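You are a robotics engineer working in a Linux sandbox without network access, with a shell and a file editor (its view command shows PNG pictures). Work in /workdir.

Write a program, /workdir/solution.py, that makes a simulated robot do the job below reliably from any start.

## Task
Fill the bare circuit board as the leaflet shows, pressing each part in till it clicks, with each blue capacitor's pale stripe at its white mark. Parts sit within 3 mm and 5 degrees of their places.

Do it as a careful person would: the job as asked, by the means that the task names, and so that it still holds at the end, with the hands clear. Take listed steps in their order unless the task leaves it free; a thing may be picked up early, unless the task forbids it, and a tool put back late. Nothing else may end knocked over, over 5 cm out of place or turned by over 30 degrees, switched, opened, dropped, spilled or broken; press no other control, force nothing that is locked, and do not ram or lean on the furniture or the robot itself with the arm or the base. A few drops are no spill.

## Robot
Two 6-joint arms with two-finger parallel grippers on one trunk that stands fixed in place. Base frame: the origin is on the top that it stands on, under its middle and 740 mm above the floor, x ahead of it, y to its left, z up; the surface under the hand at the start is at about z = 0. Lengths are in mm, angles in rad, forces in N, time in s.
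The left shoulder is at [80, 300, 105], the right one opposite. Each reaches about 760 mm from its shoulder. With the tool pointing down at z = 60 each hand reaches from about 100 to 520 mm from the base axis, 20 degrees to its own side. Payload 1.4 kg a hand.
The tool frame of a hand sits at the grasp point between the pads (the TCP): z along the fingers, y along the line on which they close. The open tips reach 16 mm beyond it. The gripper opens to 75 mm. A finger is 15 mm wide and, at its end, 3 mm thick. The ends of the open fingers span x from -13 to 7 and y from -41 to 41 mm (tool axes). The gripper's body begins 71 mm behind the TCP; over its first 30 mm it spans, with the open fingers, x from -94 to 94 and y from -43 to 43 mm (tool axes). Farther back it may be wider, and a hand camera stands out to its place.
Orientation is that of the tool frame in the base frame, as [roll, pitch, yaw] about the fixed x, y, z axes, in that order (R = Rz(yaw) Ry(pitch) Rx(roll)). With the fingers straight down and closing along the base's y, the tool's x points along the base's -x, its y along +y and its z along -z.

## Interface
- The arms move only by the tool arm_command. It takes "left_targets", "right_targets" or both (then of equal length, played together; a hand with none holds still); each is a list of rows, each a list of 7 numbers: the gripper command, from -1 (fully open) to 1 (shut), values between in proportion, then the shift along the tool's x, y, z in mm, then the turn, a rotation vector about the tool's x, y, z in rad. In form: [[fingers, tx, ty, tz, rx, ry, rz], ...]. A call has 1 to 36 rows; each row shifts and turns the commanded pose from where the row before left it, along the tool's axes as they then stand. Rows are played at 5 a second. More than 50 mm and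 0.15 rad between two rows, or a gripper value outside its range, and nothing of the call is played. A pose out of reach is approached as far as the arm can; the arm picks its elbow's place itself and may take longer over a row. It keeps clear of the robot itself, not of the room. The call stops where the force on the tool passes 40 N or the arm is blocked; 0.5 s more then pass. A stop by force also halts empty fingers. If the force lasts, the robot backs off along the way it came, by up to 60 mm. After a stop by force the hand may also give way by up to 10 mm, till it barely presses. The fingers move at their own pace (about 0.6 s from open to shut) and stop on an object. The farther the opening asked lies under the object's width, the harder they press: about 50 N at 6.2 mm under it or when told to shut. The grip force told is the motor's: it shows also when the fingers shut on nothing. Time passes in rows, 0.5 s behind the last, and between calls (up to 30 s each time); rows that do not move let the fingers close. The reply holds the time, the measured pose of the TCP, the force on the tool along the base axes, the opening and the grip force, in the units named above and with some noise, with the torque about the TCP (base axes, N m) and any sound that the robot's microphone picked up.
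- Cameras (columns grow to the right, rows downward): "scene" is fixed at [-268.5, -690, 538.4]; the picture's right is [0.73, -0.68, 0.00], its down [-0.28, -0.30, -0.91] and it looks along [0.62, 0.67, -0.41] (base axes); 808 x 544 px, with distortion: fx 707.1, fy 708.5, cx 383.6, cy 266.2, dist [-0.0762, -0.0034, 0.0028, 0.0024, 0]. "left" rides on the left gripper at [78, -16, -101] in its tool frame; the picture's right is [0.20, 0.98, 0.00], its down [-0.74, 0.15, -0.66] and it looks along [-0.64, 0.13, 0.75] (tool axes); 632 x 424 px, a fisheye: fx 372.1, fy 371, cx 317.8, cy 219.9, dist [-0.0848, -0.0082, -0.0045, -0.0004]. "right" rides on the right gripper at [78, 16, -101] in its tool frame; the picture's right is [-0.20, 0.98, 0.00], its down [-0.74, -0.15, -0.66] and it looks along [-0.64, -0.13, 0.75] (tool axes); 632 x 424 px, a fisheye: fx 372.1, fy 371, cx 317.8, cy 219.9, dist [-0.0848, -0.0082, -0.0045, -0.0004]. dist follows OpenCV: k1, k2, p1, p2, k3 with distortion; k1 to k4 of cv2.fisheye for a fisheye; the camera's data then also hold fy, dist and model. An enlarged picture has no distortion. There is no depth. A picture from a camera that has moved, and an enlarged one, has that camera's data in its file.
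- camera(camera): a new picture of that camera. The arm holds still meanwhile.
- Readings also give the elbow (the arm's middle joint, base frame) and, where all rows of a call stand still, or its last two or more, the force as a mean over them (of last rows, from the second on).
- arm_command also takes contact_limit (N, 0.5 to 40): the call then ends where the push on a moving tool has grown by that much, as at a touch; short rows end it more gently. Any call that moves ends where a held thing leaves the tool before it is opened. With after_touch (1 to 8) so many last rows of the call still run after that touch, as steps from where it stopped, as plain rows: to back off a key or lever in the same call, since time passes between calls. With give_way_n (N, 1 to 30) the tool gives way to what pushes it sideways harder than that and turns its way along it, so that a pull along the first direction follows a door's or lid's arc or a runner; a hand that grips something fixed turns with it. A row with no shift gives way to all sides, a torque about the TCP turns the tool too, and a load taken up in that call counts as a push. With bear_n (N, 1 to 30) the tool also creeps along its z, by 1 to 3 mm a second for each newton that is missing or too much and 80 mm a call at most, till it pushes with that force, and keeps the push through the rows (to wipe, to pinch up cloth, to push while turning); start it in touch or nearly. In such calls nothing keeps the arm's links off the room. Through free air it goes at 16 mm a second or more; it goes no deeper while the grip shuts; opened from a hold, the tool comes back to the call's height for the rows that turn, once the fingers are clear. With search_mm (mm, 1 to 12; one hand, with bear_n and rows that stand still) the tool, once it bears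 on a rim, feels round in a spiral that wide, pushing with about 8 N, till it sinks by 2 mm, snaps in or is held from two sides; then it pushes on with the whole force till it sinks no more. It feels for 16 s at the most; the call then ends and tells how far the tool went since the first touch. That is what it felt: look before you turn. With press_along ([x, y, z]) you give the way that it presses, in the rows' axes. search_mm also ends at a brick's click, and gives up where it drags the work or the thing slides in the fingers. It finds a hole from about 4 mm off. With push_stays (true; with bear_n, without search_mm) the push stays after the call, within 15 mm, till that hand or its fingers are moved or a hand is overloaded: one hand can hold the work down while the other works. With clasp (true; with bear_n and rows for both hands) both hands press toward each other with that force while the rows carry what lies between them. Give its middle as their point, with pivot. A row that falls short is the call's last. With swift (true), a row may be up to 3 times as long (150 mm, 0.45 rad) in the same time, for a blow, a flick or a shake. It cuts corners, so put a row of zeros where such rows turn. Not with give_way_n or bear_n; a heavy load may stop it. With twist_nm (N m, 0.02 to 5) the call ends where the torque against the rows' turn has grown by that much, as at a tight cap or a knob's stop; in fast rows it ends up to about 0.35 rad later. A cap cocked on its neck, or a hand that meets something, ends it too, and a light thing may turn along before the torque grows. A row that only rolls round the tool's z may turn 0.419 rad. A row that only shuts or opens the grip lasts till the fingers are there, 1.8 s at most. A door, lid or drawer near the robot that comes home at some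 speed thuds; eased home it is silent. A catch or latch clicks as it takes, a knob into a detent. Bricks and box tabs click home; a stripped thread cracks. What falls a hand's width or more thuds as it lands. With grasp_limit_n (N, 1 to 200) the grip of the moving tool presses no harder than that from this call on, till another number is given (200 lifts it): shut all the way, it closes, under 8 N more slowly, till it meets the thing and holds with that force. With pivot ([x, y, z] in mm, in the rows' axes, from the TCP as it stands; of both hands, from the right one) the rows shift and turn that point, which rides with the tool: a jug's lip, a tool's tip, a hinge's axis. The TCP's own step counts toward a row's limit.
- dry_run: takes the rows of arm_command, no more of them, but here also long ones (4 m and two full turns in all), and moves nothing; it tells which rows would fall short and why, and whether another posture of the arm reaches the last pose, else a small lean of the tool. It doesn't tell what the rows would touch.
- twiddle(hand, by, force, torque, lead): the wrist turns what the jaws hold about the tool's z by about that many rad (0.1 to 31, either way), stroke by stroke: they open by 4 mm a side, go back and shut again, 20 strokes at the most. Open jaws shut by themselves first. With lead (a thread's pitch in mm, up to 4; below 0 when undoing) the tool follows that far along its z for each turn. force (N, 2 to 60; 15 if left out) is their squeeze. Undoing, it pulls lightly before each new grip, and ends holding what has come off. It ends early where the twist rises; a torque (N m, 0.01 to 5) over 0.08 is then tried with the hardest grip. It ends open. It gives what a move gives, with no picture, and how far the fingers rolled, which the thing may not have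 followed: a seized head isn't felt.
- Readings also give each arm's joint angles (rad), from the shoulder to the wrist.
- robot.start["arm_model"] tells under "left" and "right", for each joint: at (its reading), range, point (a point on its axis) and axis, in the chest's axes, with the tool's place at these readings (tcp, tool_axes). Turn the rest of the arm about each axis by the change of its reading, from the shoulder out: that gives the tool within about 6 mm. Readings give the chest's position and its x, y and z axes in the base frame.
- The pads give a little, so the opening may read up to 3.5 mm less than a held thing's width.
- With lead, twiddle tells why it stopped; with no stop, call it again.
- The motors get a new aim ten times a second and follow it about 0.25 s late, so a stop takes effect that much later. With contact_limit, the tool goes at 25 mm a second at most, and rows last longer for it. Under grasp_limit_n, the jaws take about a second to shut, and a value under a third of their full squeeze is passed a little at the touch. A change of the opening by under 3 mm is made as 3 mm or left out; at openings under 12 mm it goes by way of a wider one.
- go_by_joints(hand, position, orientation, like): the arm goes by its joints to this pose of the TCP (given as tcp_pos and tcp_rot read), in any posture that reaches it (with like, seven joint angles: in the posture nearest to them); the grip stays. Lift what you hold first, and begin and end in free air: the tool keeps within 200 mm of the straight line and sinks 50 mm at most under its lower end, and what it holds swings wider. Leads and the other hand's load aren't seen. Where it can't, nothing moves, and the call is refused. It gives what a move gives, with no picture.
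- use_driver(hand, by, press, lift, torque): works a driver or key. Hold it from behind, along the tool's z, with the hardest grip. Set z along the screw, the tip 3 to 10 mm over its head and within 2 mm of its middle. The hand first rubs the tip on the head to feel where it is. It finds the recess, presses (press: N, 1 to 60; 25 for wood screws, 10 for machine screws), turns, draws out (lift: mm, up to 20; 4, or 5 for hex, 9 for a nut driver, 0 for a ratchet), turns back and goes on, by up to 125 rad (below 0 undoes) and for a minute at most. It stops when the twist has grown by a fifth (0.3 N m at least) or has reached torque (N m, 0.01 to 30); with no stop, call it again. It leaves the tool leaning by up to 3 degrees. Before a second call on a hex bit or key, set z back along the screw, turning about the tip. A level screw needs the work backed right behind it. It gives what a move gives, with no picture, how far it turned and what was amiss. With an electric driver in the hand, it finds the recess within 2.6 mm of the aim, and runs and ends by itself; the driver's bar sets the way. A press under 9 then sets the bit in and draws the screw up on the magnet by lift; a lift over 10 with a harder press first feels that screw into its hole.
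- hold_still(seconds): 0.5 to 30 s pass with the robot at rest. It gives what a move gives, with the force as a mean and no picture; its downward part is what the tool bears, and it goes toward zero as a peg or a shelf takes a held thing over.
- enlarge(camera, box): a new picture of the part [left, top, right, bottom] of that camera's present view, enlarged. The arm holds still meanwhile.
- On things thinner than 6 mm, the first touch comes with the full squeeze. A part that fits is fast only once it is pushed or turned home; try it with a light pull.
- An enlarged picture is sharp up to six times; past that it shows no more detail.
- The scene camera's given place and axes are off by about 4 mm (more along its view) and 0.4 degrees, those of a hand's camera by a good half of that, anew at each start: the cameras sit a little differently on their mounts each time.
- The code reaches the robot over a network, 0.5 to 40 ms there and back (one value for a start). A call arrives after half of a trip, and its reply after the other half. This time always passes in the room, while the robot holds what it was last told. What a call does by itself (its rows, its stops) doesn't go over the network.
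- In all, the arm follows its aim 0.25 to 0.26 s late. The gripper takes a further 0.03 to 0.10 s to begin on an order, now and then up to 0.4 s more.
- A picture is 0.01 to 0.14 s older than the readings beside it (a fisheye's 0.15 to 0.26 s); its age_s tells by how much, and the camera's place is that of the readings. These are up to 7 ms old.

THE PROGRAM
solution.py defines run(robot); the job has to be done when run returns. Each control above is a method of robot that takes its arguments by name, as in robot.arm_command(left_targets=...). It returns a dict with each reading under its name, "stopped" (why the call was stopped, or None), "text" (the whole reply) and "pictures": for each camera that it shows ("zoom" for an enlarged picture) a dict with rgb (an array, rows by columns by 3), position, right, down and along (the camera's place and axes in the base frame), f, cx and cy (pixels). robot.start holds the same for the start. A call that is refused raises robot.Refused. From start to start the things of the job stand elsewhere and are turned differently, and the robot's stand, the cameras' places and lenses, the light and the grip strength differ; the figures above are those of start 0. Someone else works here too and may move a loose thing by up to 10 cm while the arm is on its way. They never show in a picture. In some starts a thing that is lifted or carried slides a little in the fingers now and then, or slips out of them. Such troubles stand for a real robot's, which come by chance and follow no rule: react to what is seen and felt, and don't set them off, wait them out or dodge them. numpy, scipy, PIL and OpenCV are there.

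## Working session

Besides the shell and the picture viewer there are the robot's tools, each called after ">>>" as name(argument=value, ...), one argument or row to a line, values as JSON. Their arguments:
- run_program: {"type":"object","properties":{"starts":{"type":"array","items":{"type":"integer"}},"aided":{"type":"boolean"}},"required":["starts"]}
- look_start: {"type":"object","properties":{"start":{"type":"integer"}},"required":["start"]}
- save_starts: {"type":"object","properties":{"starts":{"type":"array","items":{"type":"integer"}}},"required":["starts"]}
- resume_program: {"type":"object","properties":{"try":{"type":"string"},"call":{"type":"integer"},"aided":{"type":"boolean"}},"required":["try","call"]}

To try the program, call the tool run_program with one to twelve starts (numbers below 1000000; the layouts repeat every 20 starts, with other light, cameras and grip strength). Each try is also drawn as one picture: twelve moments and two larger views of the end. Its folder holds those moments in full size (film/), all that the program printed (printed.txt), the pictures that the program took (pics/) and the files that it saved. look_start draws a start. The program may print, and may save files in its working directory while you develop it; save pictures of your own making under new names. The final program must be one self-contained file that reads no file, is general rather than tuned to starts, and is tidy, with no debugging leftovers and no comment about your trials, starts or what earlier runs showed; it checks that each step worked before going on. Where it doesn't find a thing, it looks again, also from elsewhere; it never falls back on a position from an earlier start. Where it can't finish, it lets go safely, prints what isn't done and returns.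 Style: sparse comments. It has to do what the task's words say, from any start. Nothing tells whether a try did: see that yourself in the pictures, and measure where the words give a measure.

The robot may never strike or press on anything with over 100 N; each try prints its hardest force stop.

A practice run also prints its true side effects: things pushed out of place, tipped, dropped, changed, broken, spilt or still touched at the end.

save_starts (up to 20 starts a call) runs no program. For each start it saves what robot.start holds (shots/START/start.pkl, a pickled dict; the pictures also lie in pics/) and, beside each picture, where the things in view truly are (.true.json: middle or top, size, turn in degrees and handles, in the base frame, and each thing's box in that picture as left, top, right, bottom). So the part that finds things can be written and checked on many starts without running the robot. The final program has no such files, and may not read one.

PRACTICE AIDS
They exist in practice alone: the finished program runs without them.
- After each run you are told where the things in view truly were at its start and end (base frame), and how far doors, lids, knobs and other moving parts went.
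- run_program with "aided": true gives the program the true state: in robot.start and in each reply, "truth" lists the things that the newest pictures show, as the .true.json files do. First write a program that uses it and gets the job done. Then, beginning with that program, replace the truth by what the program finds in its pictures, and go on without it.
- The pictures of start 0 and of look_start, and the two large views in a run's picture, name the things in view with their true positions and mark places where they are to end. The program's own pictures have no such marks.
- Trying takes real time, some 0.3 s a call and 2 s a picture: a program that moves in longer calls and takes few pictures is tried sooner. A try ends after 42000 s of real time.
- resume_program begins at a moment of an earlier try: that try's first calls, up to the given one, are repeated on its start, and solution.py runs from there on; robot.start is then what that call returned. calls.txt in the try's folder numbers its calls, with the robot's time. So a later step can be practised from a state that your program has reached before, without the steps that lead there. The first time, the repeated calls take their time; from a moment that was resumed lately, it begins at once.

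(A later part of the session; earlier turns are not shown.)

>>> run_program(
  starts=[135,138,116,117,119,133],
  aided=true,
)

```text
start 135: the program ran to its end; ended at 1971 s after 1131 calls; force stops 0; side effects: none; picture: runs/037_start135/film.png
truly, at the start (base frame, mm): cartridge fuse middle [524.0, -253.0, 20.0], turned 147.0 degrees; white header middle [346.0, 79.0, 20.0], turned 130.0 degrees; red header middle [382.0, -278.0, 20.0], turned 41.0 degrees; film capacitor middle [360.0, 169.0, 21.0], turned 149.0 degrees; film capacitor middle [445.0, -377.0, 16.0], turned 34.0 degrees; power relay middle [443.0, 248.0, 16.0], turned 76.0 degrees; cement resistor middle [347.0, -202.0, 20.0], turned 101.0 degrees; cement resistor middle [486.0, 202.0, 20.0], turned 52.0 degrees; finned rectifier middle [196.0, -252.0, 13.0], turned 61.0 degrees; ring choke middle [498.0, 3.0, 25.0], turned -157.0 degrees; electrolytic capacitor middle [522.0, 162.0, 30.0], turned 162.0 degrees; electrolytic capacitor middle [517.0, 66.0, 31.0], turned 160.0 degrees; electrolytic capacitor middle [471.0, -199.0, 30.0], turned 122.0 degrees; electrolytic capacitor middle [499.0, -301.0, 45.0], turned -90.0 degrees; bare board middle [403.0, -70.0, 38.0], turned -90.0 degrees; board kit pallet middle [493.0, -70.0, 20.0], turned -90.0 degrees
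truly, at the end (base frame, mm): cartridge fuse middle [357.0, -83.0, 42.0], turned -90.0 degrees; white header middle [357.0, 8.0, 37.0], turned 90.0 degrees; red header middle [357.0, -154.0, 37.0], turned -90.0 degrees; film capacitor middle [399.0, -88.0, 41.0], turned -90.0 degrees; film capacitor middle [399.0, -48.0, 41.0], turned 90.0 degrees; power relay middle [399.0, -2.0, 41.0], turned -90.0 degrees; cement resistor middle [357.0, -20.0, 43.0], turned -90.0 degrees; cement resistor middle [357.0, -44.0, 43.0], turned 90.0 degrees; finned rectifier middle [358.0, -126.0, 47.0], turned -90.0 degrees; ring choke middle [399.0, -134.0, 49.0], turned 90.0 degrees; electrolytic capacitor middle [444.0, -91.0, 56.0], turned -90.0 degrees; electrolytic capacitor middle [444.0, -49.0, 56.0], turned -90.0 degrees; electrolytic capacitor middle [444.0, -7.0, 56.0], turned -90.0 degrees; electrolytic capacitor middle [444.0, -133.0, 56.0], turned -90.0 degrees; bare board middle [403.0, -70.0, 38.0], turned -90.0 degrees; board kit pallet middle [493.0, -70.0, 20.0], turned -90.0 degrees
14 seated 1131 calls 273 s cpu

start 138: the program ran to its end; ended at 2048 s after 1076 calls; force stops 0; side effects: none; picture: runs/037_start138/film.png
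truly, at the start (base frame, mm): cartridge fuse middle [194.0, -310.0, 5.0], turned -124.0 degrees; white header middle [308.0, -143.0, 20.0], turned 175.0 degrees; film capacitor middle [444.0, 152.0, 21.0], turned -49.0 degrees; film capacitor middle [330.0, -267.0, 21.0], turned 76.0 degrees; power relay middle [274.0, 51.0, 28.0], turned -153.0 degrees; cement resistor middle [546.0, -43.0, 20.0], turned -8.0 degrees; cement resistor middle [219.0, 2.0, 20.0], turned 97.0 degrees; finned rectifier middle [298.0, -43.0, 23.0], turned 178.0 degrees; ring choke middle [164.0, -35.0, 10.0], turned -131.0 degrees; electrolytic capacitor middle [521.0, 149.0, 31.0], turned -25.0 degrees; electrolytic capacitor middle [537.0, -3.0, 31.0], turned -88.0 degrees; electrolytic capacitor middle [529.0, -209.0, 31.0], turned -70.0 degrees; electrolytic capacitor middle [465.0, -390.0, 23.0], turned -117.0 degrees; bare board middle [403.0, -70.0, 38.0], turned -90.0 degrees; board kit pallet middle [493.0, -70.0, 20.0], turned -90.0 degrees; leaflet middle [664.0, -70.0, 148.0], turned -90.0 degrees
truly, at the end (base frame, mm): cartridge fuse middle [357.0, -82.0, 42.0], turned 90.0 degrees; white header middle [356.0, 8.0, 37.0], turned 90.0 degrees; red header middle [357.0, -154.0, 37.0], turned 90.0 degrees; film capacitor middle [399.0, -88.0, 41.0], turned -90.0 degrees; film capacitor middle [399.0, -47.0, 41.0], turned 90.0 degrees; power relay middle [399.0, -2.0, 41.0], turned -90.0 degrees; cement resistor middle [357.0, -44.0, 43.0], turned -90.0 degrees; cement resistor middle [357.0, -20.0, 43.0], turned -90.0 degrees; finned rectifier middle [358.0, -126.0, 47.0], turned -89.0 degrees; ring choke middle [399.0, -134.0, 49.0], turned 90.0 degrees; electrolytic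 capacitor middle [443.0, -132.0, 56.0], turned -90.0 degrees; electrolytic capacitor middle [443.0, -91.0, 56.0], turned -90.0 degrees; electrolytic capacitor middle [444.0, -7.0, 56.0], turned -90.0 degrees; electrolytic capacitor middle [443.0, -49.0, 56.0], turned -90.0 degrees; bare board middle [403.0, -70.0, 38.0], turned -90.0 degrees; board kit pallet middle [493.0, -70.0, 20.0], turned -90.0 degrees
14 seated 1076 calls 250 s cpu

start 116: the program ran to its end; ended at 2179 s after 1279 calls; force stops 0; side effects: none; picture: runs/037_start116/film.png
truly, at the start (base frame, mm): cartridge fuse middle [566.0, -288.0, 20.0], turned 75.0 degrees; white header middle [241.0, 29.0, 20.0], turned 17.0 degrees; red header middle [373.0, -300.0, 20.0], turned -47.0 degrees; film capacitor middle [360.0, 249.0, 21.0], turned -90.0 degrees; film capacitor middle [417.0, -335.0, 13.0], turned 11.0 degrees; power relay middle [304.0, -77.0, 28.0], turned -116.0 degrees; cement resistor middle [544.0, 151.0, 20.0], turned -44.0 degrees; cement resistor middle [313.0, 191.0, 22.0], turned 101.0 degrees; finned rectifier middle [307.0, -332.0, 16.0], turned 33.0 degrees; ring choke middle [243.0, -232.0, 25.0], turned 140.0 degrees; electrolytic capacitor middle [435.0, 248.0, 31.0], turned -11.0 degrees; electrolytic capacitor middle [461.0, 180.0, 31.0], turned 93.0 degrees; electrolytic capacitor middle [428.0, -200.0, 31.0], turned -84.0 degrees; electrolytic capacitor middle [422.0, -284.0, 31.0], turned -164.0 degrees; bare board middle [403.0, -20.0, 38.0], turned -90.0 degrees; board kit pallet middle [493.0, -20.0, 20.0], turned -90.0 degrees
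truly, at the end (base frame, mm): cartridge fuse middle [357.0, -32.0, 42.0], turned 90.0 degrees; white header middle [357.0, 58.0, 37.0], turned 90.0 degrees; red header middle [357.0, -104.0, 37.0], turned -91.0 degrees; film capacitor middle [399.0, -38.0, 41.0], turned 90.0 degrees; film capacitor middle [399.0, 2.0, 41.0], turned 90.0 degrees; power relay middle [399.0, 48.0, 41.0], turned -90.0 degrees; cement resistor middle [357.0, 6.0, 44.0], turned -90.0 degrees; cement resistor middle [357.0, 30.0, 43.0], turned -90.0 degrees; finned rectifier middle [358.0, -76.0, 47.0], turned -90.0 degrees; ring choke middle [399.0, -84.0, 49.0], turned -90.0 degrees; electrolytic capacitor middle [444.0, -41.0, 56.0], turned -90.0 degrees; electrolytic capacitor middle [444.0, -83.0, 56.0], turned -90.0 degrees; electrolytic capacitor middle [443.0, 1.0, 56.0], turned -90.0 degrees; electrolytic capacitor middle [444.0, 43.0, 56.0], turned -90.0 degrees; bare board middle [403.0, -20.0, 38.0], turned -90.0 degrees; board kit pallet middle [493.0, -20.0, 20.0], turned -90.0 degrees
14 seated 1279 calls 339 s cpu

start 117: the program ran to its end; ended at 1779 s after 899 calls; force stops 0; side effects: none; picture: runs/037_start117/film.png
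truly, at the start (base frame, mm): cartridge fuse middle [456.0, -215.0, 20.0], turned 45.0 degrees; white header middle [224.0, -47.0, 20.0], turned -14.0 degrees; red header middle [502.0, 127.0, 20.0], turned 86.0 degrees; film capacitor middle [332.0, 320.0, 21.0], turned 36.0 degrees; film capacitor middle [326.0, -228.0, 13.0], turned 164.0 degrees; power relay middle [179.0, 5.0, 16.0], turned -153.0 degrees; cement resistor middle [275.0, 320.0, 20.0], turned -147.0 degrees; cement resistor middle [246.0, 245.0, 20.0], turned 9.0 degrees; finned rectifier middle [411.0, -196.0, 23.0], turned -170.0 degrees; ring choke middle [247.0, -184.0, 25.0], turned 97.0 degrees; electrolytic capacitor middle [440.0, 317.0, 30.0], turned -108.0 degrees; electrolytic capacitor middle [509.0, 190.0, 31.0], turned -81.0 degrees; electrolytic capacitor middle [428.0, -81.0, 31.0], turned 14.0 degrees; electrolytic capacitor middle [436.0, -145.0, 31.0], turned 160.0 degrees; bare board middle [403.0, 80.0, 38.0], turned -90.0 degrees; board kit pallet middle [493.0, 80.0, 20.0], turned -90.0 degrees
truly, at the end (base frame, mm): cartridge fuse middle [357.0, 68.0, 42.0], turned 90.0 degrees; white header middle [357.0, 158.0, 37.0], turned -90.0 degrees; red header middle [357.0, -4.0, 37.0], turned -89.0 degrees; film capacitor middle [399.0, 62.0, 41.0], turned 90.0 degrees; film capacitor middle [399.0, 102.0, 41.0], turned 90.0 degrees; power relay middle [399.0, 148.0, 41.0], turned -90.0 degrees; cement resistor middle [357.0, 130.0, 43.0], turned -90.0 degrees; cement resistor middle [357.0, 106.0, 43.0], turned -90.0 degrees; finned rectifier middle [358.0, 24.0, 47.0], turned -90.0 degrees; ring choke middle [399.0, 16.0, 49.0], turned -90.0 degrees; electrolytic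 capacitor middle [443.0, 59.0, 56.0], turned -90.0 degrees; electrolytic capacitor middle [444.0, 17.0, 56.0], turned -90.0 degrees; electrolytic capacitor middle [444.0, 143.0, 56.0], turned -90.0 degrees; electrolytic capacitor middle [444.0, 101.0, 56.0], turned -90.0 degrees; bare board middle [403.0, 80.0, 38.0], turned -90.0 degrees; board kit pallet middle [493.0, 80.0, 20.0], turned -90.0 degrees
14 seated 899 calls 262 s cpu

start 119: the program ran to its end; ended at 2064 s after 1134 calls; force stops 0; side effects: none; picture: runs/037_start119/film.png
truly, at the start (base frame, mm): cartridge fuse middle [325.0, -292.0, 20.0], turned -94.0 degrees; white header middle [357.0, -176.0, 20.0], turned -97.0 degrees; red header middle [392.0, 107.0, 20.0], turned -142.0 degrees; film capacitor middle [388.0, 246.0, 21.0], turned 84.0 degrees; film capacitor middle [393.0, -255.0, 30.0], turned -90.0 degrees; power relay middle [239.0, 251.0, 28.0], turned 74.0 degrees; cement resistor middle [325.0, 108.0, 20.0], turned 141.0 degrees; cement resistor middle [415.0, 275.0, 20.0], turned 93.0 degrees; finned rectifier middle [528.0, -63.0, 23.0], turned -109.0 degrees; ring choke middle [570.0, -286.0, 25.0], turned -98.0 degrees; electrolytic capacitor middle [532.0, 145.0, 31.0], turned -101.0 degrees; electrolytic capacitor middle [527.0, 89.0, 31.0], turned -116.0 degrees; electrolytic capacitor middle [455.0, -222.0, 31.0], turned 95.0 degrees; electrolytic capacitor middle [440.0, -309.0, 31.0], turned 15.0 degrees; bare board middle [403.0, -20.0, 38.0], turned -90.0 degrees; board kit pallet middle [493.0, -20.0, 20.0], turned -90.0 degrees
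truly, at the end (base frame, mm): cartridge fuse middle [356.0, -32.0, 42.0], turned 90.0 degrees; white header middle [357.0, 58.0, 37.0], turned -90.0 degrees; red header middle [356.0, -104.0, 37.0], turned 90.0 degrees; film capacitor middle [398.0, 2.0, 41.0], turned 90.0 degrees; film capacitor middle [398.0, -38.0, 41.0], turned 90.0 degrees; power relay middle [399.0, 48.0, 41.0], turned -90.0 degrees; cement resistor middle [357.0, 29.0, 43.0], turned -90.0 degrees; cement resistor middle [356.0, 5.0, 43.0], turned 90.0 degrees; finned rectifier middle [358.0, -76.0, 47.0], turned -91.0 degrees; ring choke middle [398.0, -84.0, 49.0], turned 90.0 degrees; electrolytic capacitor middle [443.0, -83.0, 56.0], turned -90.0 degrees; electrolytic capacitor middle [443.0, -42.0, 56.0], turned -90.0 degrees; electrolytic capacitor middle [443.0, 1.0, 56.0], turned -90.0 degrees; electrolytic capacitor middle [444.0, 43.0, 56.0], turned -90.0 degrees; bare board middle [402.0, -20.0, 38.0], turned -90.0 degrees; board kit pallet middle [493.0, -20.0, 20.0], turned -90.0 degrees
14 seated 1134 calls 268 s cpu

start 133: the program ran to its end; ended at 2172 s after 1224 calls; force stops 0; side effects: none; picture: runs/037_start133/film.png
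truly, at the start (base frame, mm): cartridge fuse middle [125.0, -171.0, 5.0], turned 56.0 degrees; white header middle [428.0, 244.0, 10.0], turned -70.0 degrees; film capacitor middle [280.0, 172.0, 21.0], turned -138.0 degrees; film capacitor middle [346.0, -351.0, 21.0], turned -148.0 degrees; power relay middle [203.0, 162.0, 28.0], turned -29.0 degrees; cement resistor middle [381.0, 214.0, 20.0], turned -65.0 degrees; cement resistor middle [403.0, 48.0, 20.0], turned 76.0 degrees; finned rectifier middle [363.0, -298.0, 33.0], turned -61.0 degrees; ring choke middle [380.0, -214.0, 25.0], turned -117.0 degrees; electrolytic capacitor middle [383.0, 169.0, 31.0], turned -90.0 degrees; electrolytic capacitor middle [459.0, 118.0, 30.0], turned -81.0 degrees; electrolytic capacitor middle [478.0, -171.0, 31.0], turned -53.0 degrees; electrolytic capacitor middle [404.0, -279.0, 31.0], turned -61.0 degrees; bare board middle [353.0, -70.0, 38.0], turned -90.0 degrees; board kit pallet middle [443.0, -70.0, 20.0], turned -90.0 degrees; leaflet middle [614.0, -70.0, 148.0], turned -90.0 degrees
truly, at the end (base frame, mm): cartridge fuse middle [307.0, -83.0, 45.0], turned 90.0 degrees; white header middle [307.0, 8.0, 37.0], turned -91.0 degrees; red header middle [307.0, -154.0, 37.0], turned -89.0 degrees; film capacitor middle [349.0, -49.0, 41.0], turned 90.0 degrees; film capacitor middle [349.0, -88.0, 41.0], turned -90.0 degrees; power relay middle [349.0, -2.0, 41.0], turned -90.0 degrees; cement resistor middle [307.0, -21.0, 43.0], turned -90.0 degrees; cement resistor middle [307.0, -45.0, 44.0], turned 90.0 degrees; finned rectifier middle [308.0, -126.0, 47.0], turned -90.0 degrees; ring choke middle [349.0, -134.0, 49.0], turned -90.0 degrees;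 electrolytic capacitor middle [394.0, -91.0, 56.0], turned -90.0 degrees; electrolytic capacitor middle [394.0, -133.0, 56.0], turned -90.0 degrees; electrolytic capacitor middle [394.0, -49.0, 56.0], turned -90.0 degrees; electrolytic capacitor middle [393.0, -7.0, 56.0], turned -90.0 degrees; bare board middle [353.0, -70.0, 38.0], turned -90.0 degrees; leaflet middle [614.0, -70.0, 148.0], turned -90.0 degrees
14 seated 1224 calls 268 s cpu
```

```bash
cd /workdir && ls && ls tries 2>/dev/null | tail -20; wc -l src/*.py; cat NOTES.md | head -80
```

```text
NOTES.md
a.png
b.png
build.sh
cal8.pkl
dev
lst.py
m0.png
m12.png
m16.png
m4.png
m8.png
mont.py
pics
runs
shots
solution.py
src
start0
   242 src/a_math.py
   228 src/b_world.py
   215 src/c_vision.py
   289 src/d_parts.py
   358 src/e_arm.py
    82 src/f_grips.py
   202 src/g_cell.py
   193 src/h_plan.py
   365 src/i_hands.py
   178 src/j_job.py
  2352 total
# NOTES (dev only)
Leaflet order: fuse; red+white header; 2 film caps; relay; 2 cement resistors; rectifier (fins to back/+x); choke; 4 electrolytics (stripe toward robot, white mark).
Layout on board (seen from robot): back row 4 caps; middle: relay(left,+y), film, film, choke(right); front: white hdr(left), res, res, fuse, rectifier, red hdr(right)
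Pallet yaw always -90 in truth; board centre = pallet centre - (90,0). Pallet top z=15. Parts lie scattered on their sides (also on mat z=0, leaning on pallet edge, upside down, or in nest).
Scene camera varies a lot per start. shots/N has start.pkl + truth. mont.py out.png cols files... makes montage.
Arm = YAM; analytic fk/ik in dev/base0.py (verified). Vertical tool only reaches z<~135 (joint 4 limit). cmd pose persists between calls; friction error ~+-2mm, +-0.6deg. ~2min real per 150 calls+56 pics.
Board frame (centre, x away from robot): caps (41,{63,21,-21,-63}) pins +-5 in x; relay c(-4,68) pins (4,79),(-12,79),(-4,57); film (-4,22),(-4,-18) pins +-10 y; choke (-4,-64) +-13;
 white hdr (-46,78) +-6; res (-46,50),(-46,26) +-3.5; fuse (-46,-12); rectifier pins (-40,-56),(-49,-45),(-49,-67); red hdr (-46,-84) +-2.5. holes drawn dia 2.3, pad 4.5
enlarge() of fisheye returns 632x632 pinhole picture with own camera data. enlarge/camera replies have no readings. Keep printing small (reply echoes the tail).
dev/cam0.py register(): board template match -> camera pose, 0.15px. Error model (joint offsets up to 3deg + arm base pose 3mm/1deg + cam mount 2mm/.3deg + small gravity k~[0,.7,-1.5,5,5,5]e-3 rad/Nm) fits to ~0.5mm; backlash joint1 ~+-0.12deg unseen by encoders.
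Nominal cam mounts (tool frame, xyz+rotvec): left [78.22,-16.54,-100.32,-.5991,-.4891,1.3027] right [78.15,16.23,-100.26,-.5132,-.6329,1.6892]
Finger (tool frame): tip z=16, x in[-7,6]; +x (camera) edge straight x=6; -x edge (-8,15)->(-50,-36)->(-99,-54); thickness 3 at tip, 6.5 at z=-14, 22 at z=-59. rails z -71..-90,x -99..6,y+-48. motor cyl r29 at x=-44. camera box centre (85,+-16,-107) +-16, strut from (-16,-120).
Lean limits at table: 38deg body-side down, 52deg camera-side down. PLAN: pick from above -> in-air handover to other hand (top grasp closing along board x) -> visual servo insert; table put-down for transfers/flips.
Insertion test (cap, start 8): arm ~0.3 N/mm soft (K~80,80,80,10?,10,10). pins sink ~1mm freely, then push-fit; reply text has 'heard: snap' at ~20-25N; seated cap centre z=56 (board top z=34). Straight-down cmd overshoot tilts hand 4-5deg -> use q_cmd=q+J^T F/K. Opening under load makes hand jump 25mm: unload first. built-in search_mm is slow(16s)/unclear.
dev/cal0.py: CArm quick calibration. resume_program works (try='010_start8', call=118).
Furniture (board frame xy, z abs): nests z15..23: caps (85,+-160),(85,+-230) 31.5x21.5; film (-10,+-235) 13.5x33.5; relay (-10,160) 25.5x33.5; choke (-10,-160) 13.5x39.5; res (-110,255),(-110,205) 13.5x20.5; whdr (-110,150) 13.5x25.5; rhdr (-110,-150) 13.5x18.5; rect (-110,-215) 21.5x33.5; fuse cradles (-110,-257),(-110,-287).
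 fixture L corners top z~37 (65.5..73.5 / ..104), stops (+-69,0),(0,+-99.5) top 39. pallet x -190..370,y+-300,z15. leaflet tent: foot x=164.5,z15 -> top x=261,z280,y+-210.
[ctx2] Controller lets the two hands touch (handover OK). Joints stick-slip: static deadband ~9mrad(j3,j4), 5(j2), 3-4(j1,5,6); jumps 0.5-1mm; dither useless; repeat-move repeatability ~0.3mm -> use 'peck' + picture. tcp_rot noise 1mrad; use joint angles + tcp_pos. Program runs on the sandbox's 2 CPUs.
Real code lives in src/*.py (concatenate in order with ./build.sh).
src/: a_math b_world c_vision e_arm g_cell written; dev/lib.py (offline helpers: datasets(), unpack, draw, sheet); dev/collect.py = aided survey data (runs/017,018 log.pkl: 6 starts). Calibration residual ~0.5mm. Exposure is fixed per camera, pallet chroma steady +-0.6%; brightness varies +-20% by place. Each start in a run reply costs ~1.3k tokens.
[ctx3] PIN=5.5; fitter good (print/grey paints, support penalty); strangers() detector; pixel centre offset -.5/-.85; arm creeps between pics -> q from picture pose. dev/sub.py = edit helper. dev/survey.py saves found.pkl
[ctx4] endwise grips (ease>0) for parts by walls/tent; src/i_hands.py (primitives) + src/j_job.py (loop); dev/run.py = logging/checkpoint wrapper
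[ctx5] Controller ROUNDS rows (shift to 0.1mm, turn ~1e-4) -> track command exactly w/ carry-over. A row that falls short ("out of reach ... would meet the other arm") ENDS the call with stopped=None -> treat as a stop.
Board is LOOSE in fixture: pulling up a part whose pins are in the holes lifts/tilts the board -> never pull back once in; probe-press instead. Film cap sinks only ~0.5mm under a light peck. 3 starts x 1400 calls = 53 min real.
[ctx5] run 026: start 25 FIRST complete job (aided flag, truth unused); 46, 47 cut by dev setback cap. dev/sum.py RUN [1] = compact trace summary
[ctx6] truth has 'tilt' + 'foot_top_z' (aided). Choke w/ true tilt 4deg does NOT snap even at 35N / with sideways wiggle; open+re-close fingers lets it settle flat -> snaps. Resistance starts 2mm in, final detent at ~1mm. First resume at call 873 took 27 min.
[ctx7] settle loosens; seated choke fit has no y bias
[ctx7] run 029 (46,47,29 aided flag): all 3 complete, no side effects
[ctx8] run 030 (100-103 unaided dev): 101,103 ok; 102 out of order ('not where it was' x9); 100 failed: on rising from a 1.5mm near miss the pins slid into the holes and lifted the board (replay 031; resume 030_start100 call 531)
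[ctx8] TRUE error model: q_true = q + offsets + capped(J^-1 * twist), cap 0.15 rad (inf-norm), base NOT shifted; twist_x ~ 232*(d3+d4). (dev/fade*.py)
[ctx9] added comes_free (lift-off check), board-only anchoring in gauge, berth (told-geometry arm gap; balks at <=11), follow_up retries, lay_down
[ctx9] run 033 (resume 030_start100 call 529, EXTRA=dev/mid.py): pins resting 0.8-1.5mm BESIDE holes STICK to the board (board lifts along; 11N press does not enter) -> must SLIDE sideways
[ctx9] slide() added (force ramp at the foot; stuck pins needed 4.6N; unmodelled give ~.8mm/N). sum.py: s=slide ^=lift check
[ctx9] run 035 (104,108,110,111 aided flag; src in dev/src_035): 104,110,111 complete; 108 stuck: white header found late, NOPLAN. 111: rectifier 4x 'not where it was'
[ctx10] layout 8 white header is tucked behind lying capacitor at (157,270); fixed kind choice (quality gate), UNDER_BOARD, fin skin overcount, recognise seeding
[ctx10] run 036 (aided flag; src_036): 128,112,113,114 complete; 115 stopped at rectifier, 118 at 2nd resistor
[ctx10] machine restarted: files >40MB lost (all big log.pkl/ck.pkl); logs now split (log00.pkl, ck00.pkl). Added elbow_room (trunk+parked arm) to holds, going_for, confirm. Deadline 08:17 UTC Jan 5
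```

```bash
cd /workdir && cat dev/sum.py; for s in 133 135 138 116 117 119; do echo "== $s"; python dev/sum.py 037_start$s; done
```

```text
# sum.py run : one line per step, compact
import sys,re,glob
for d in sorted(glob.glob(f'/workdir/runs/{sys.argv[1]}*')):
    out=[];line='';pk=0
    for l in open(d+'/trace.txt'):
        w=l.split()
        if len(w)<2: continue
        if w[1]=='plan':
            name=' '.join(w[2:-4]) if w[-2]!='None' else ' '.join(w[2:-3]); 
            if not line: line=f'{w[0]} {name}:'
            if w[-2]=='None': line+=' NOPLAN'
        elif w[1] in('pick','hand_over','put_down','insert','find','find_again','set_aside'): line+=' '+w[1][:4]+('2' if w[1]=='find_again' else ''); pk=0
        elif w[1]=='peck': line+='.'
        elif w[1]=='lift': line+='^'
        elif w[1]=='slide': line+='' if line.endswith('s') else 's'
        elif w[1]=='probe': line+='p'+re.findall(r'([-\d.]+) *\]',l)[0]
        elif w[1]=='press': pk+=1; 
        elif w[1]=='SETBACK': line+=f' [{w[0]} {" ".join(w[2:])[:70]}]'
        elif 'heard' in l and 'snap' not in l: line+=f' <{w[0]} {l[l.index("heard"):].strip()[:30]}>'
        elif 'snap' in l: out.append(line+f' snap{pk+1}'); line=''
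        elif w[1] in('Not','Traceback'): line+=' '+l.strip()[:60]
    print(d.split('/')[-1]); print('\n'.join('  '+o for o in out+[line] if o and (len(sys.argv)<3 or '[' in o or 'NOPLAN' in o or '<' in o or 'find' in o or o.count('.')>8)))
== 133
037_start133
  170 fuse: NOPLAN pick inse..p6.7.p6.8.p6.5...... pick hand inse..s. snap3
  351 white header: pick hand inse.. snap3
  400 film capacitor: pick hand inse..p4.3 snap5
  448 film capacitor: pick hand inse..s.s. snap4
  518 relay: pick inse..p3.9 snap4
  549 resistor: pick hand [563 the resistor has shifted in the fingers] hand hand hand inse..p4.1 snap5
  651 resistor: NOPLAN pick hand inse..p4.6s. snap8
  716 rectifier: pick inse.. snap4
  749 choke: pick hand inse.. snap4
  798 capacitor: pick hand inse.s.s.^^s.s. snap4
  913 capacitor: pick hand inse..p4.4 snap4
  962 capacitor: pick [965 the left arm cannot go that way] find2 pick hand [1016 the right hand did not get hold of the capacitor] hand inse..p4.5 snap5
  1061 capacitor: pick hand hand hand inse.s.s.^^s.s. snap4
   1224 Not done: the fuse at (-46, -12) mm from the middle of 
== 135
037_start135
  177 fuse: pick inse.p4.5 snap3
  206 red header: pick put_ pick hand inse.. snap4
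  274 white header: pick hand inse.. snap4
  318 film capacitor: pick hand inse..p4.6 snap4
  369 film capacitor: pick hand inse..p4.5 snap4
  417 relay: pick hand inse..s.p4.2 snap4
  476 resistor: pick hand inse.s.s.^^.s.s.^^.s.p4.6 snap3
  616 resistor: pick hand inse..s.s. snap4
  690 rectifier: pick hand inse.. snap4
  733 choke: NOPLAN pick hand inse.s. snap3
  790 capacitor: pick inse..s.s.^^s.s.s.^^s. snap4
  945 capacitor: pick hand inse.s.s.^^.p3.5 snap4
  1031 capacitor: pick hand inse.. snap4
  1081 capacitor: pick hand inse..p3.3 snap3
== 138
037_start138
  184 fuse: pick inse.. snap3
  213 red header: pick hand inse.. snap4
  255 white header: pick hand inse.. snap3
  300 film capacitor: pick hand inse.s.s.^^.s.s.^^..p4.5 snap4
  431 film capacitor: pick hand inse..p4.9 snap4
  477 relay: pick inse.s. snap4
  514 resistor: pick hand inse..p4.4 snap4
  562 resistor: pick put_ pick hand inse..s.p4.5 snap5
  646 rectifier: pick hand inse..s. snap4
  704 choke: pick hand inse..s. snap3
  762 capacitor: pick hand inse.s. snap4
  823 capacitor: pick hand inse..p4.2 snap4
  873 capacitor: pick put_ pick hand [906 the right arm stopped: stopped in row 8 (right hand): the held thing l] find2 pick hand inse..p4.5 snap4
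   find pick hand inse.p4.4 snap4
== 116
037_start116
  175 fuse: pick put_ pick inse.. snap3
  228 red header: pick hand inse.. snap4
  277 white header: pick hand inse.. snap3
  330 film capacitor: pick hand inse.s.s.^^.s.s.p5.9^^.s.s.^^.s.s.p4.7 snap7
  519 film capacitor: pick hand inse..p4.3 snap4
  570 relay: pick inse..p4. snap4
  603 resistor: pick NOPLAN NOPLAN [611 there is no way to handle the resistor] set_ put_ pick hand inse..p3.5 snap3
  676 resistor: pick put_ pick hand inse..s.s.^^s.^^s.s.^^s.s. snap4
  895 rectifier: pick hand inse.s. snap5
  950 choke: pick hand inse..s. snap3
  1004 capacitor: pick hand inse..s.s.^^s.s. snap4
  1119 capacitor: pick hand inse..s. snap3
  1176 capacitor: pick hand inse..p4.5 snap4
  1228 capacitor: pick hand inse..p3.5 snap4
== 117
037_start117
  171 fuse: pick inse.. snap4
  203 red header: pick put_ pick hand inse..s. snap4
  288 white header: pick hand inse.. snap4
  332 film capacitor: pick hand inse..p4.6 snap5
  383 film capacitor: pick inse..p3.6 snap4
  416 relay: pick hand inse.. snap5
  465 resistor: pick hand inse..p4.1 snap4
  518 resistor: pick put_ pick hand inse..p3.8 snap4
  593 rectifier: pick hand inse.. snap3
  637 choke: pick hand inse.^.s. snap4
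  698 capacitor: pick hand inse.. snap4
  747 capacitor: pick hand inse..p3.7 snap4
  797 capacitor: pick hand inse.^.p3.8 snap4
  850 capacitor: pick hand inse..p3.7 snap4
== 119
037_start119
  181 fuse: pick inse.. snap3
  211 red header: pick hand inse.. snap3
  255 white header: pick hand inse.. snap3
  298 film capacitor: pick inse... [360 the film capacitor has shifted in the fingers] hand hand [394 the right hand did not get hold of the film capacitor] hand [410 the right hand did not get hold of the film capacitor] set_ put_ pick put_ pick hand inse..p4.7s. snap7
  506 film capacitor: NOPLAN pick hand inse.s. snap4
  566 relay: pick inse..p4.2 snap4
  599 resistor: pick hand inse..p4.4 snap3
  644 resistor: pick hand inse..p3.3 snap4
  702 rectifier: pick hand [727 the right arm has no free way] hand inse.. snap5
  769 choke: pick put_ pick hand inse.. snap4
  841 capacitor: pick hand inse..s.s.^^s.p4.5 snap4
  942 capacitor: pick hand inse..s.s. snap4
  1003 capacitor: pick hand inse..p4.2 snap4
  1053 capacitor: pick hand inse..^.s. snap5
```

```bash
cd /workdir && awk '$1>=165 && $1<=310' runs/037_start133/trace.txt | cut -c1-220; tail -12 runs/037_start133/trace.txt | cut -c1-250; cat runs/037_start133/printed.txt | tail
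```

```text
170  inspect #13 [ 78. 314.   6.] white header q0.89 lead116 n3
170 plan fuse 0 None 0s
170 plan fuse 0.7 r 3.3 2s
170  pick t=399
173    fit #14 e0.71 c0.63 [ 0.   0.8  0.7 -0.5 -0.1  0. ]
175    settle 1.2->0.5 in 1
179    settle 1.2->1.0 in 3
180    width right 0.0 37.1
182    fit #15 e0.72 c0.63 [ 0.1 -0.1 -0.5  0.4  0.   0.1]
182 plan fuse 0.7 r 1.4 1s
182  insert t=423
185    sight #16 right [ 0.1 -0.2  0.1 -0.   0.1 -0.1] [ 0.1 -0.2  0.1]
187    sight #17 left [ 0.1  0.3 -0.1 -0.   0.1  0. ] [0.1 0.2 0. ]
190    fit #18 e0.73 c0.58 [ 0.1 -0.  -0.1 -0.   0.1 -0. ] [ 0.1 -0.  -0.1 -0.   0.1 -0. ]
190   peck [ 3.1 -2.  10.3] [ 2.7 -2.  10.2] [ 0.2 -0.  -0.6]  2 T(-43.0 -14.0 52.0) tilt 140
193    fit #19 e0.72 c0.58 [-0.   0.   0.1  0.3  0.3  0.3] [-0.   0.   0.1  0.3  0.3  0.3]
193   peck [-0.5 -0.2  6.9] [-0.4 -0.2  6.8] [ 0.2 -0.   0.2]  2 T(-46.0 -12.0 48.0) tilt 140
194    press [ -6.9 -17.7 -20.4  17.5  18.2  -0.3] [-0.3  0.6  3.7] [-44.7 -13.1  42.9]
195    press [ -9.4 -35.2 -35.8  32.7  39.   -1.6] [-0.6 -0.2  8.2] [-44.9 -13.1  42. ]
197    fit #20 e0.70 c0.51 [-0.  -0.   0.  -0.  -0.  -0.1] [-0.  -0.   0.  -0.  -0.  -0.1]
197   probe [-0.5 -0.3  6.7] [-0.7 -0.3  6.4] [ 0.5 -0.  -0.4]  2 T(-47.0 -12.0 48.0) tilt 139
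198    press [-15.1   5.4  -9.   13.2  11.9  -2. ] [-2.2 -1.2  0.2] [-43.4 -15.3  43.3]
201    fit #21 e0.76 c0.58 [-0.  -0.   0.  -0.1  0.1 -0.2] [-0.  -0.   0.  -0.1  0.1 -0.2]
201   peck [ 0.  -0.5  7. ] [-0.1 -0.5  7.1] [-0.2  0.  -0.3]  2 T(-46.0 -13.0 48.0) tilt 139
202    press [ -8.2 -19.5 -16.9  15.2  19.8  -0.4] [-1.4  0.2  3.8] [-44.3 -13.4  42.9]
203    press [ -9.6 -37.1 -34.1  31.7  40.1  -0.8] [0.3 0.3 8.8] [-44.4 -13.4  42.2]
205    fit #22 e0.75 c0.51 [-0.   0.   0.1 -0.1 -0.1 -0.1] [-0.   0.   0.1 -0.1 -0.1 -0.1]
205   probe [ 0.  -0.6  6.8] [-0.4 -0.6  6.7] [ 0.1 -0.  -0.9]  2 T(-46.0 -13.0 48.0) tilt 139
206    press [-12.9   3.6  -9.1  12.3  10.4  -1.4] [-2.8 -1.7 -0.5] [-43.1 -15.3  44.1]
209    fit #23 e0.75 c0.55 [ 0.1 -0.  -0.2 -0.6 -0.6 -0.3] [ 0.1 -0.  -0.2 -0.6 -0.6 -0.3]
209   peck [0.  0.4 6.3] [-0.3  0.4  6.6] [-0.4  0.  -0.6]  2 T(-46.0 -12.0 48.0) tilt 139
210    press [ -5.8 -10.2 -28.5  26.4  16.8  -4.3] [-2.2 -0.1  2.7] [-43.9 -12.8  42.2]
211    press [ -9.  -30.9 -42.4  46.5  36.6  -7.3] [ 1.2  2.3 10.2] [-43.7 -12.9  41.6]
213    fit #24 e0.75 c0.50 [-0.1  0.1  0.2  0.7 -0.6  0.4] [-0.1  0.1  0.2  0.7 -0.6  0.4]
213   probe [0.5 0.2 6.5] [-0.   0.2  6.3] [ 0.2  0.  -0.9] IN 2 T(-46.0 -12.0 48.0) tilt 138
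215    press [ -9.6 -55.2 -52.1  62.8  55.1 -10.3] [ 0.5  2.3 15.9] [-43.7 -13.2  41.3]
216    press [ -9.3 -75.1 -63.3  74.3  72.4 -11.4] [-0.6  2.5 19.8] [-43.6 -13.5  40.3]
217    press [ -9.3 -90.4 -74.3  85.9  85.5  -9.8] [-1.7  0.8 23.5] [-43.5 -14.8  37.1]
218    press [  -9.3 -106.   -86.9  109.3  100.8   -7.9] [-1.5 -0.5 27.6] [-45.1 -15.5  34.5]
219    press [  -9.3 -119.7  -99.1  131.5  115.5   -6.3] [-1.5  0.3 31.8] [-45.6 -15.9  31.6]
220    press [ -6.1 -15.7 -12.9   8.7  16.6   6.7] [-0.8  1.   1.7] [-44.  -13.5  39.9]
222    sight #25 left [-0.7  1.2  0.4 -0.1 -0.1  0.3] [-0.6  1.1  0.4]
224    fit #26 e0.72 c0.37 [ 0.1 -0.  -0.1  0.2  0.2  0.2] [ 0.1 -0.  -0.1  0.2  0.2  0.2]
224   peck [ 0.3 -0.1  3.7] [ 0.  -0.1  3.5] [ 0.5  0.  -0.6] IN 2 T(-46.0 -13.0 45.0) tilt 138
225    width right 43.1 42.9
226    width right 0.0 37.1
227    press [ -2.3 -17.5 -20.3  17.9  16.6  -0.9] [-0.2  0.8  3.1] [-43.3 -13.4  39.9]
228    press [ -3.9 -37.5 -35.1  32.8  34.1  -1.5] [-1.3  0.5  8.3] [-43.1 -13.4  39.4]
230    press [ -5.5 -53.8 -51.3  49.4  53.1  -0.1] [-0.8  1.7 12.6] [-43.2 -13.8  38.5]
231    press [ -5.5 -72.1 -67.6  67.7  72.2   0.7] [ 0.3  2.5 19.2] [-43.2 -13.8  37.8]
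232    press [ -5.5 -95.1 -74.8  80.9  92.    1.5] [-1.2  2.  25.4] [-44.  -14.4  36.6]
233    press [  -5.5 -109.   -86.3   98.2  107.9    1.4] [ 0.   2.9 27.1] [-44.7 -15.3  35. ]
234    press [  -5.6 -122.5  -94.4  113.3  119.5    0.7] [ 0.8  3.6 33.5] [-44.7 -16.5  31.9]
235    press [ -2.7 -14.4 -14.3  10.   14.4   1.9] [-1.1  0.6  3.2] [-43.5 -13.4  40. ]
237    sight #27 left [ 0.5  0.1 -0.4  0.1 -0.1 -0.2] [ 0.4  0.  -0.3]
239    fit #28 e0.73 c0.51 [-0.5  0.  -0.1 -0.1  0.3  0.5] [-0.5  0.1 -0.1 -0.1  0.3  0.5]
239   peck [ 0.2 -0.1  4. ] [-0.  -0.1  3.4] [ 1.1  0.  -0.4] IN 2 T(-46.0 -13.0 45.0) tilt 138
240    width right 43.1 43.2
241    width right 0.0 37.1
242    press [ -6.8 -16.5 -20.6  20.1  27.2   0.9] [-1.8 -0.2  3.4] [-43.8 -13.3  40.1]
243    press [ -6.8 -33.7 -38.1  38.7  48.5   1.4] [-1.1  1.   8.4] [-43.4 -13.5  39.4]
245    press [ -6.8 -53.6 -51.4  56.1  71.    1.9] [ 0.   3.5 13.9] [-43.6 -13.6  38.7]
246    press [ -6.8 -70.6 -68.6  76.7  92.1   2.4] [ 0.6  2.5 19.5] [-43.4 -13.9  38. ]
247    press [ -6.8 -90.7 -76.4  95.  109.7   0.7] [-0.7  2.3 23.9] [-44.3 -15.6  36. ]
248    press [  -6.8 -108.2  -87.2  115.5  123.7   -1.9] [-1.7  1.6 27.7] [-44.3 -16.1  34.5]
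249    press [  -5.7 -118.2 -100.6  137.   136.4   -4.2] [-0.5  2.7 31.8] [-44.6 -16.4  31.9]
250    press [ -4.5 -14.  -13.8  11.2  18.5   4.1] [-2.6  1.2  2.9] [-43.8 -13.6  40. ]
252    sight #29 left [ 0.4  0.1  0.  -0.  -0.1 -0.1] [0.3 0.  0. ]
254    fit #30 e0.74 c0.48 [-0.4 -0.  -0.5 -0.4  1.   0.1] [-0.3  0.  -0.5 -0.4  1.   0.1]
254   peck [ 0.3 -0.2  3.7] [-0.  -0.2  3.1] [ 1.2 -0.  -0.6] IN 2 T(-46.0 -13.0 45.0) tilt 137
255    width right 43.1 43.2
256    width right 0.0 37.1
257    press [ -4.4 -22.7 -14.9  14.2  23.   -1.4] [-1.   0.7  3.7] [-43.4 -13.6  40.2]
258    press [ -5.  -37.3 -33.8  31.   45.4   0.6] [-0.8  1.   8. ] [-43.4 -13.5  39.3]
260    press [ -5.4 -54.5 -49.6  47.7  68.2   1.7] [ 1.1  0.7 14.4] [-43.3 -13.6  38.5]
261    press [ -5.6 -74.2 -62.3  64.9  91.5   1.7] [-1.3  1.2 18.3] [-43.7 -13.9  37.6]
262    press [ -5.6 -93.1 -78.3  84.2 110.1  -1.9] [-1.4  1.  22.7] [-43.2 -14.6  36.9]
263    press [  -5.6 -107.4  -84.8  100.8  126.1   -3.2] [-0.5  1.7 27.2] [-44.5 -16.   34.9]
264    press [  -5.6 -118.3  -95.8  120.5  139.3   -4.7] [-0.2  3.6 32.1] [-44.4 -16.8  31.4]
265    press [ -2.2 -16.8 -12.9  11.5  15.6   1.9] [-0.4  2.5  1.3] [-44.  -13.8  40.2]
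267    sight #31 left [ 0.7  0.   0.7 -0.1 -0.3  0.2] [0.4 0.2 0.4]
269    fit #32 e0.75 c0.53 [-0.7  0.  -0.6  0.   0.7  0.6] [-0.7  0.  -0.6  0.   0.7  0.6]
269   peck [ 0.2 -0.3  3.4] [ 0.  -0.3  2.5] [ 1.6 -0.  -0.3] IN 2 T(-46.0 -13.0 45.0) tilt 136
270    width right 43.1 43.2
271    width right 0.0 39.7
272    press [ -0.1 -18.2 -19.2  21.   20.3  -1.4] [-1.5  1.6  5. ] [-43.2 -15.   37.3]
273    press [ -2.4 -36.5 -34.4  40.2  43.5   1.3] [-1.   0.6  9.6] [-43.1 -15.1  36.8]
275    press [ -2.4 -56.7 -47.1  56.7  64.5   2.9] [-1.   1.3 14.1] [-42.8 -15.2  36.2]
276    press [ -2.4 -73.8 -63.3  77.   86.4   4.4] [ 0.7  1.  19.9] [-42.9 -15.4  35.6]
277    press [ -2.4 -93.2 -75.4  95.  109.    6. ] [-0.7  1.6 24.3] [-43.1 -15.6  34.7]
278    press [  -2.7 -104.5  -85.   115.   128.7    7.8] [-1.5  1.4 27.6] [-44.3 -16.7  32.5]
279    press [  -2.8 -117.4  -95.3  139.3  146.9    9.6] [ 0.5  2.3 32.8] [-44.9 -17.5  29.5]
280    press [ -2.1 -15.2 -13.3  12.   12.2   0.9] [-3.   0.6  2.2] [-44.1 -15.   37.8]
282    sight #33 left [ 0.2 -0.1  0.7  0.  -0.2 -0.1] [ 0.2 -0.1  0.6]
284    fit #34 e0.72 c0.52 [-1.2  1.2  1.2  0.4 -0.5  0.8] [-1.2  1.2  1.3  0.4 -0.5  0.8]
284   peck [ 0.1 -0.6  3.3] [ 0.1 -0.6  2.2] [ 2.1 -0.  -0. ] IN 2 T(-46.0 -13.0 44.0) tilt 135
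285    width right 45.7 45.8
286    width right 0.0 39.7
287    press [ -1.7 -16.7 -20.8  25.4  26.2  -0.5] [-2.8 -1.   3.4] [-43.6 -13.4  38.3]
288    press [ -2.7 -36.2 -34.2  45.3  50.    0.9] [-1.3  0.8  9.5] [-43.1 -13.6  37.6]
290    press [ -2.7 -55.5 -48.1  66.5  73.7   1.7] [ 0.5  0.7 14.6] [-43.1 -13.7  37.1]
291    press [ -2.7 -73.7 -61.8  88.2  98.4   2.5] [-0.3  0.5 19.2] [-43.3 -13.9  36.3]
292    press [ -2.7 -91.4 -77.3 112.1 122.2   3.4] [ 0.   1.1 23.4] [-43.1 -14.2  35.7]
293    press [  -2.7 -106.3  -82.   130.9  143.2    4.6] [-0.5  1.7 27.9] [-44.5 -15.2  33.8]
294    press [  -2.7 -117.   -94.4  157.4  162.1    4.8] [ 0.8  3.7 31.5] [-44.9 -16.   30.9]
295    press [ -2.4 -15.7 -11.   11.5  12.1   2.2] [-0.9  1.4  1.1] [-44.5 -14.   38.9]
297    sight #35 left [ 0.4 -0.3 -0.5  0.2 -0.3  0. ] [ 0.3 -0.2 -0.4]
299    fit #36 e0.70 c0.55 [-0.5  0.   0.2  0.4  0.   1.1] [-0.5  0.   0.2  0.4  0.   1.1]
299   peck [-0.  -0.7  3.5] [ 0.  -0.7  2. ] [2.8 0.  0.1] IN 2 T(-46.0 -13.0 44.0) tilt 134
300    width right 45.7 45.8
302 plan red header 0 rl 6.7 5s
302  pick t=638
304    fit #37 e0.81 c0.51 [-0.4  0.2  0.5  0.   0.2  0.2]
306    settle 2.8->0.5 in 1
309    settle 3.0->0.4 in 2
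310    width right 0.0 11.2
1212    slide [-4.   1.5  0. ] [-0.9 -1.7  0.5] [ 2.4 -0.5  1.9]
1213    slide [-4.3  1.7  0. ] [ 1.5 -2.3  0.8] [ 2.4 -1.6  5. ]
1215    fit #170 e0.53 c0.39 [ 0.  -0.   0.   0.1 -0.  -0.1] [ 0.1  0.   0.1  0.  -0.  -0.1]
1215   peck [ 0.8 -0.1  5.2] [ 0.8 -0.1  5.2] [ 0.  -0.  -0.3] IN 2 T(41.0 21.0 61.0) tilt 0
1216    press [  0.  -32.9 -20.1 -18.3 -25.6   1.2] [-1.2  0.5  4.1] [39.3 20.8 37. ]
1217    press [  0.2 -63.9 -36.  -34.1 -50.9   0.2] [-0.1  0.7  9.4] [38.6 21.6 35.5]
1219    press [  0.2 -90.5 -52.1 -52.6 -76.9   1. ] [-0.3  0.9 15.3] [38.2 22.  32.4]
1220    ! left None ['heard: snap']
1220    press [   0.2 -118.7  -64.6  -67.3 -104.3    0.4] [-0.4  0.2 19.3] [37.2 22.9 27.3]
1221    press [  0.  -12.1  -4.7  -7.   -3.    0.8] [ 1.1 -1.   1.9] [39.7 19.7 34.1]
1222    width left 37.0 37.1
1224 Not done: the fuse at (-46, -12) mm from the middle of the board.
14 seated 1224 calls 268 s cpu
```

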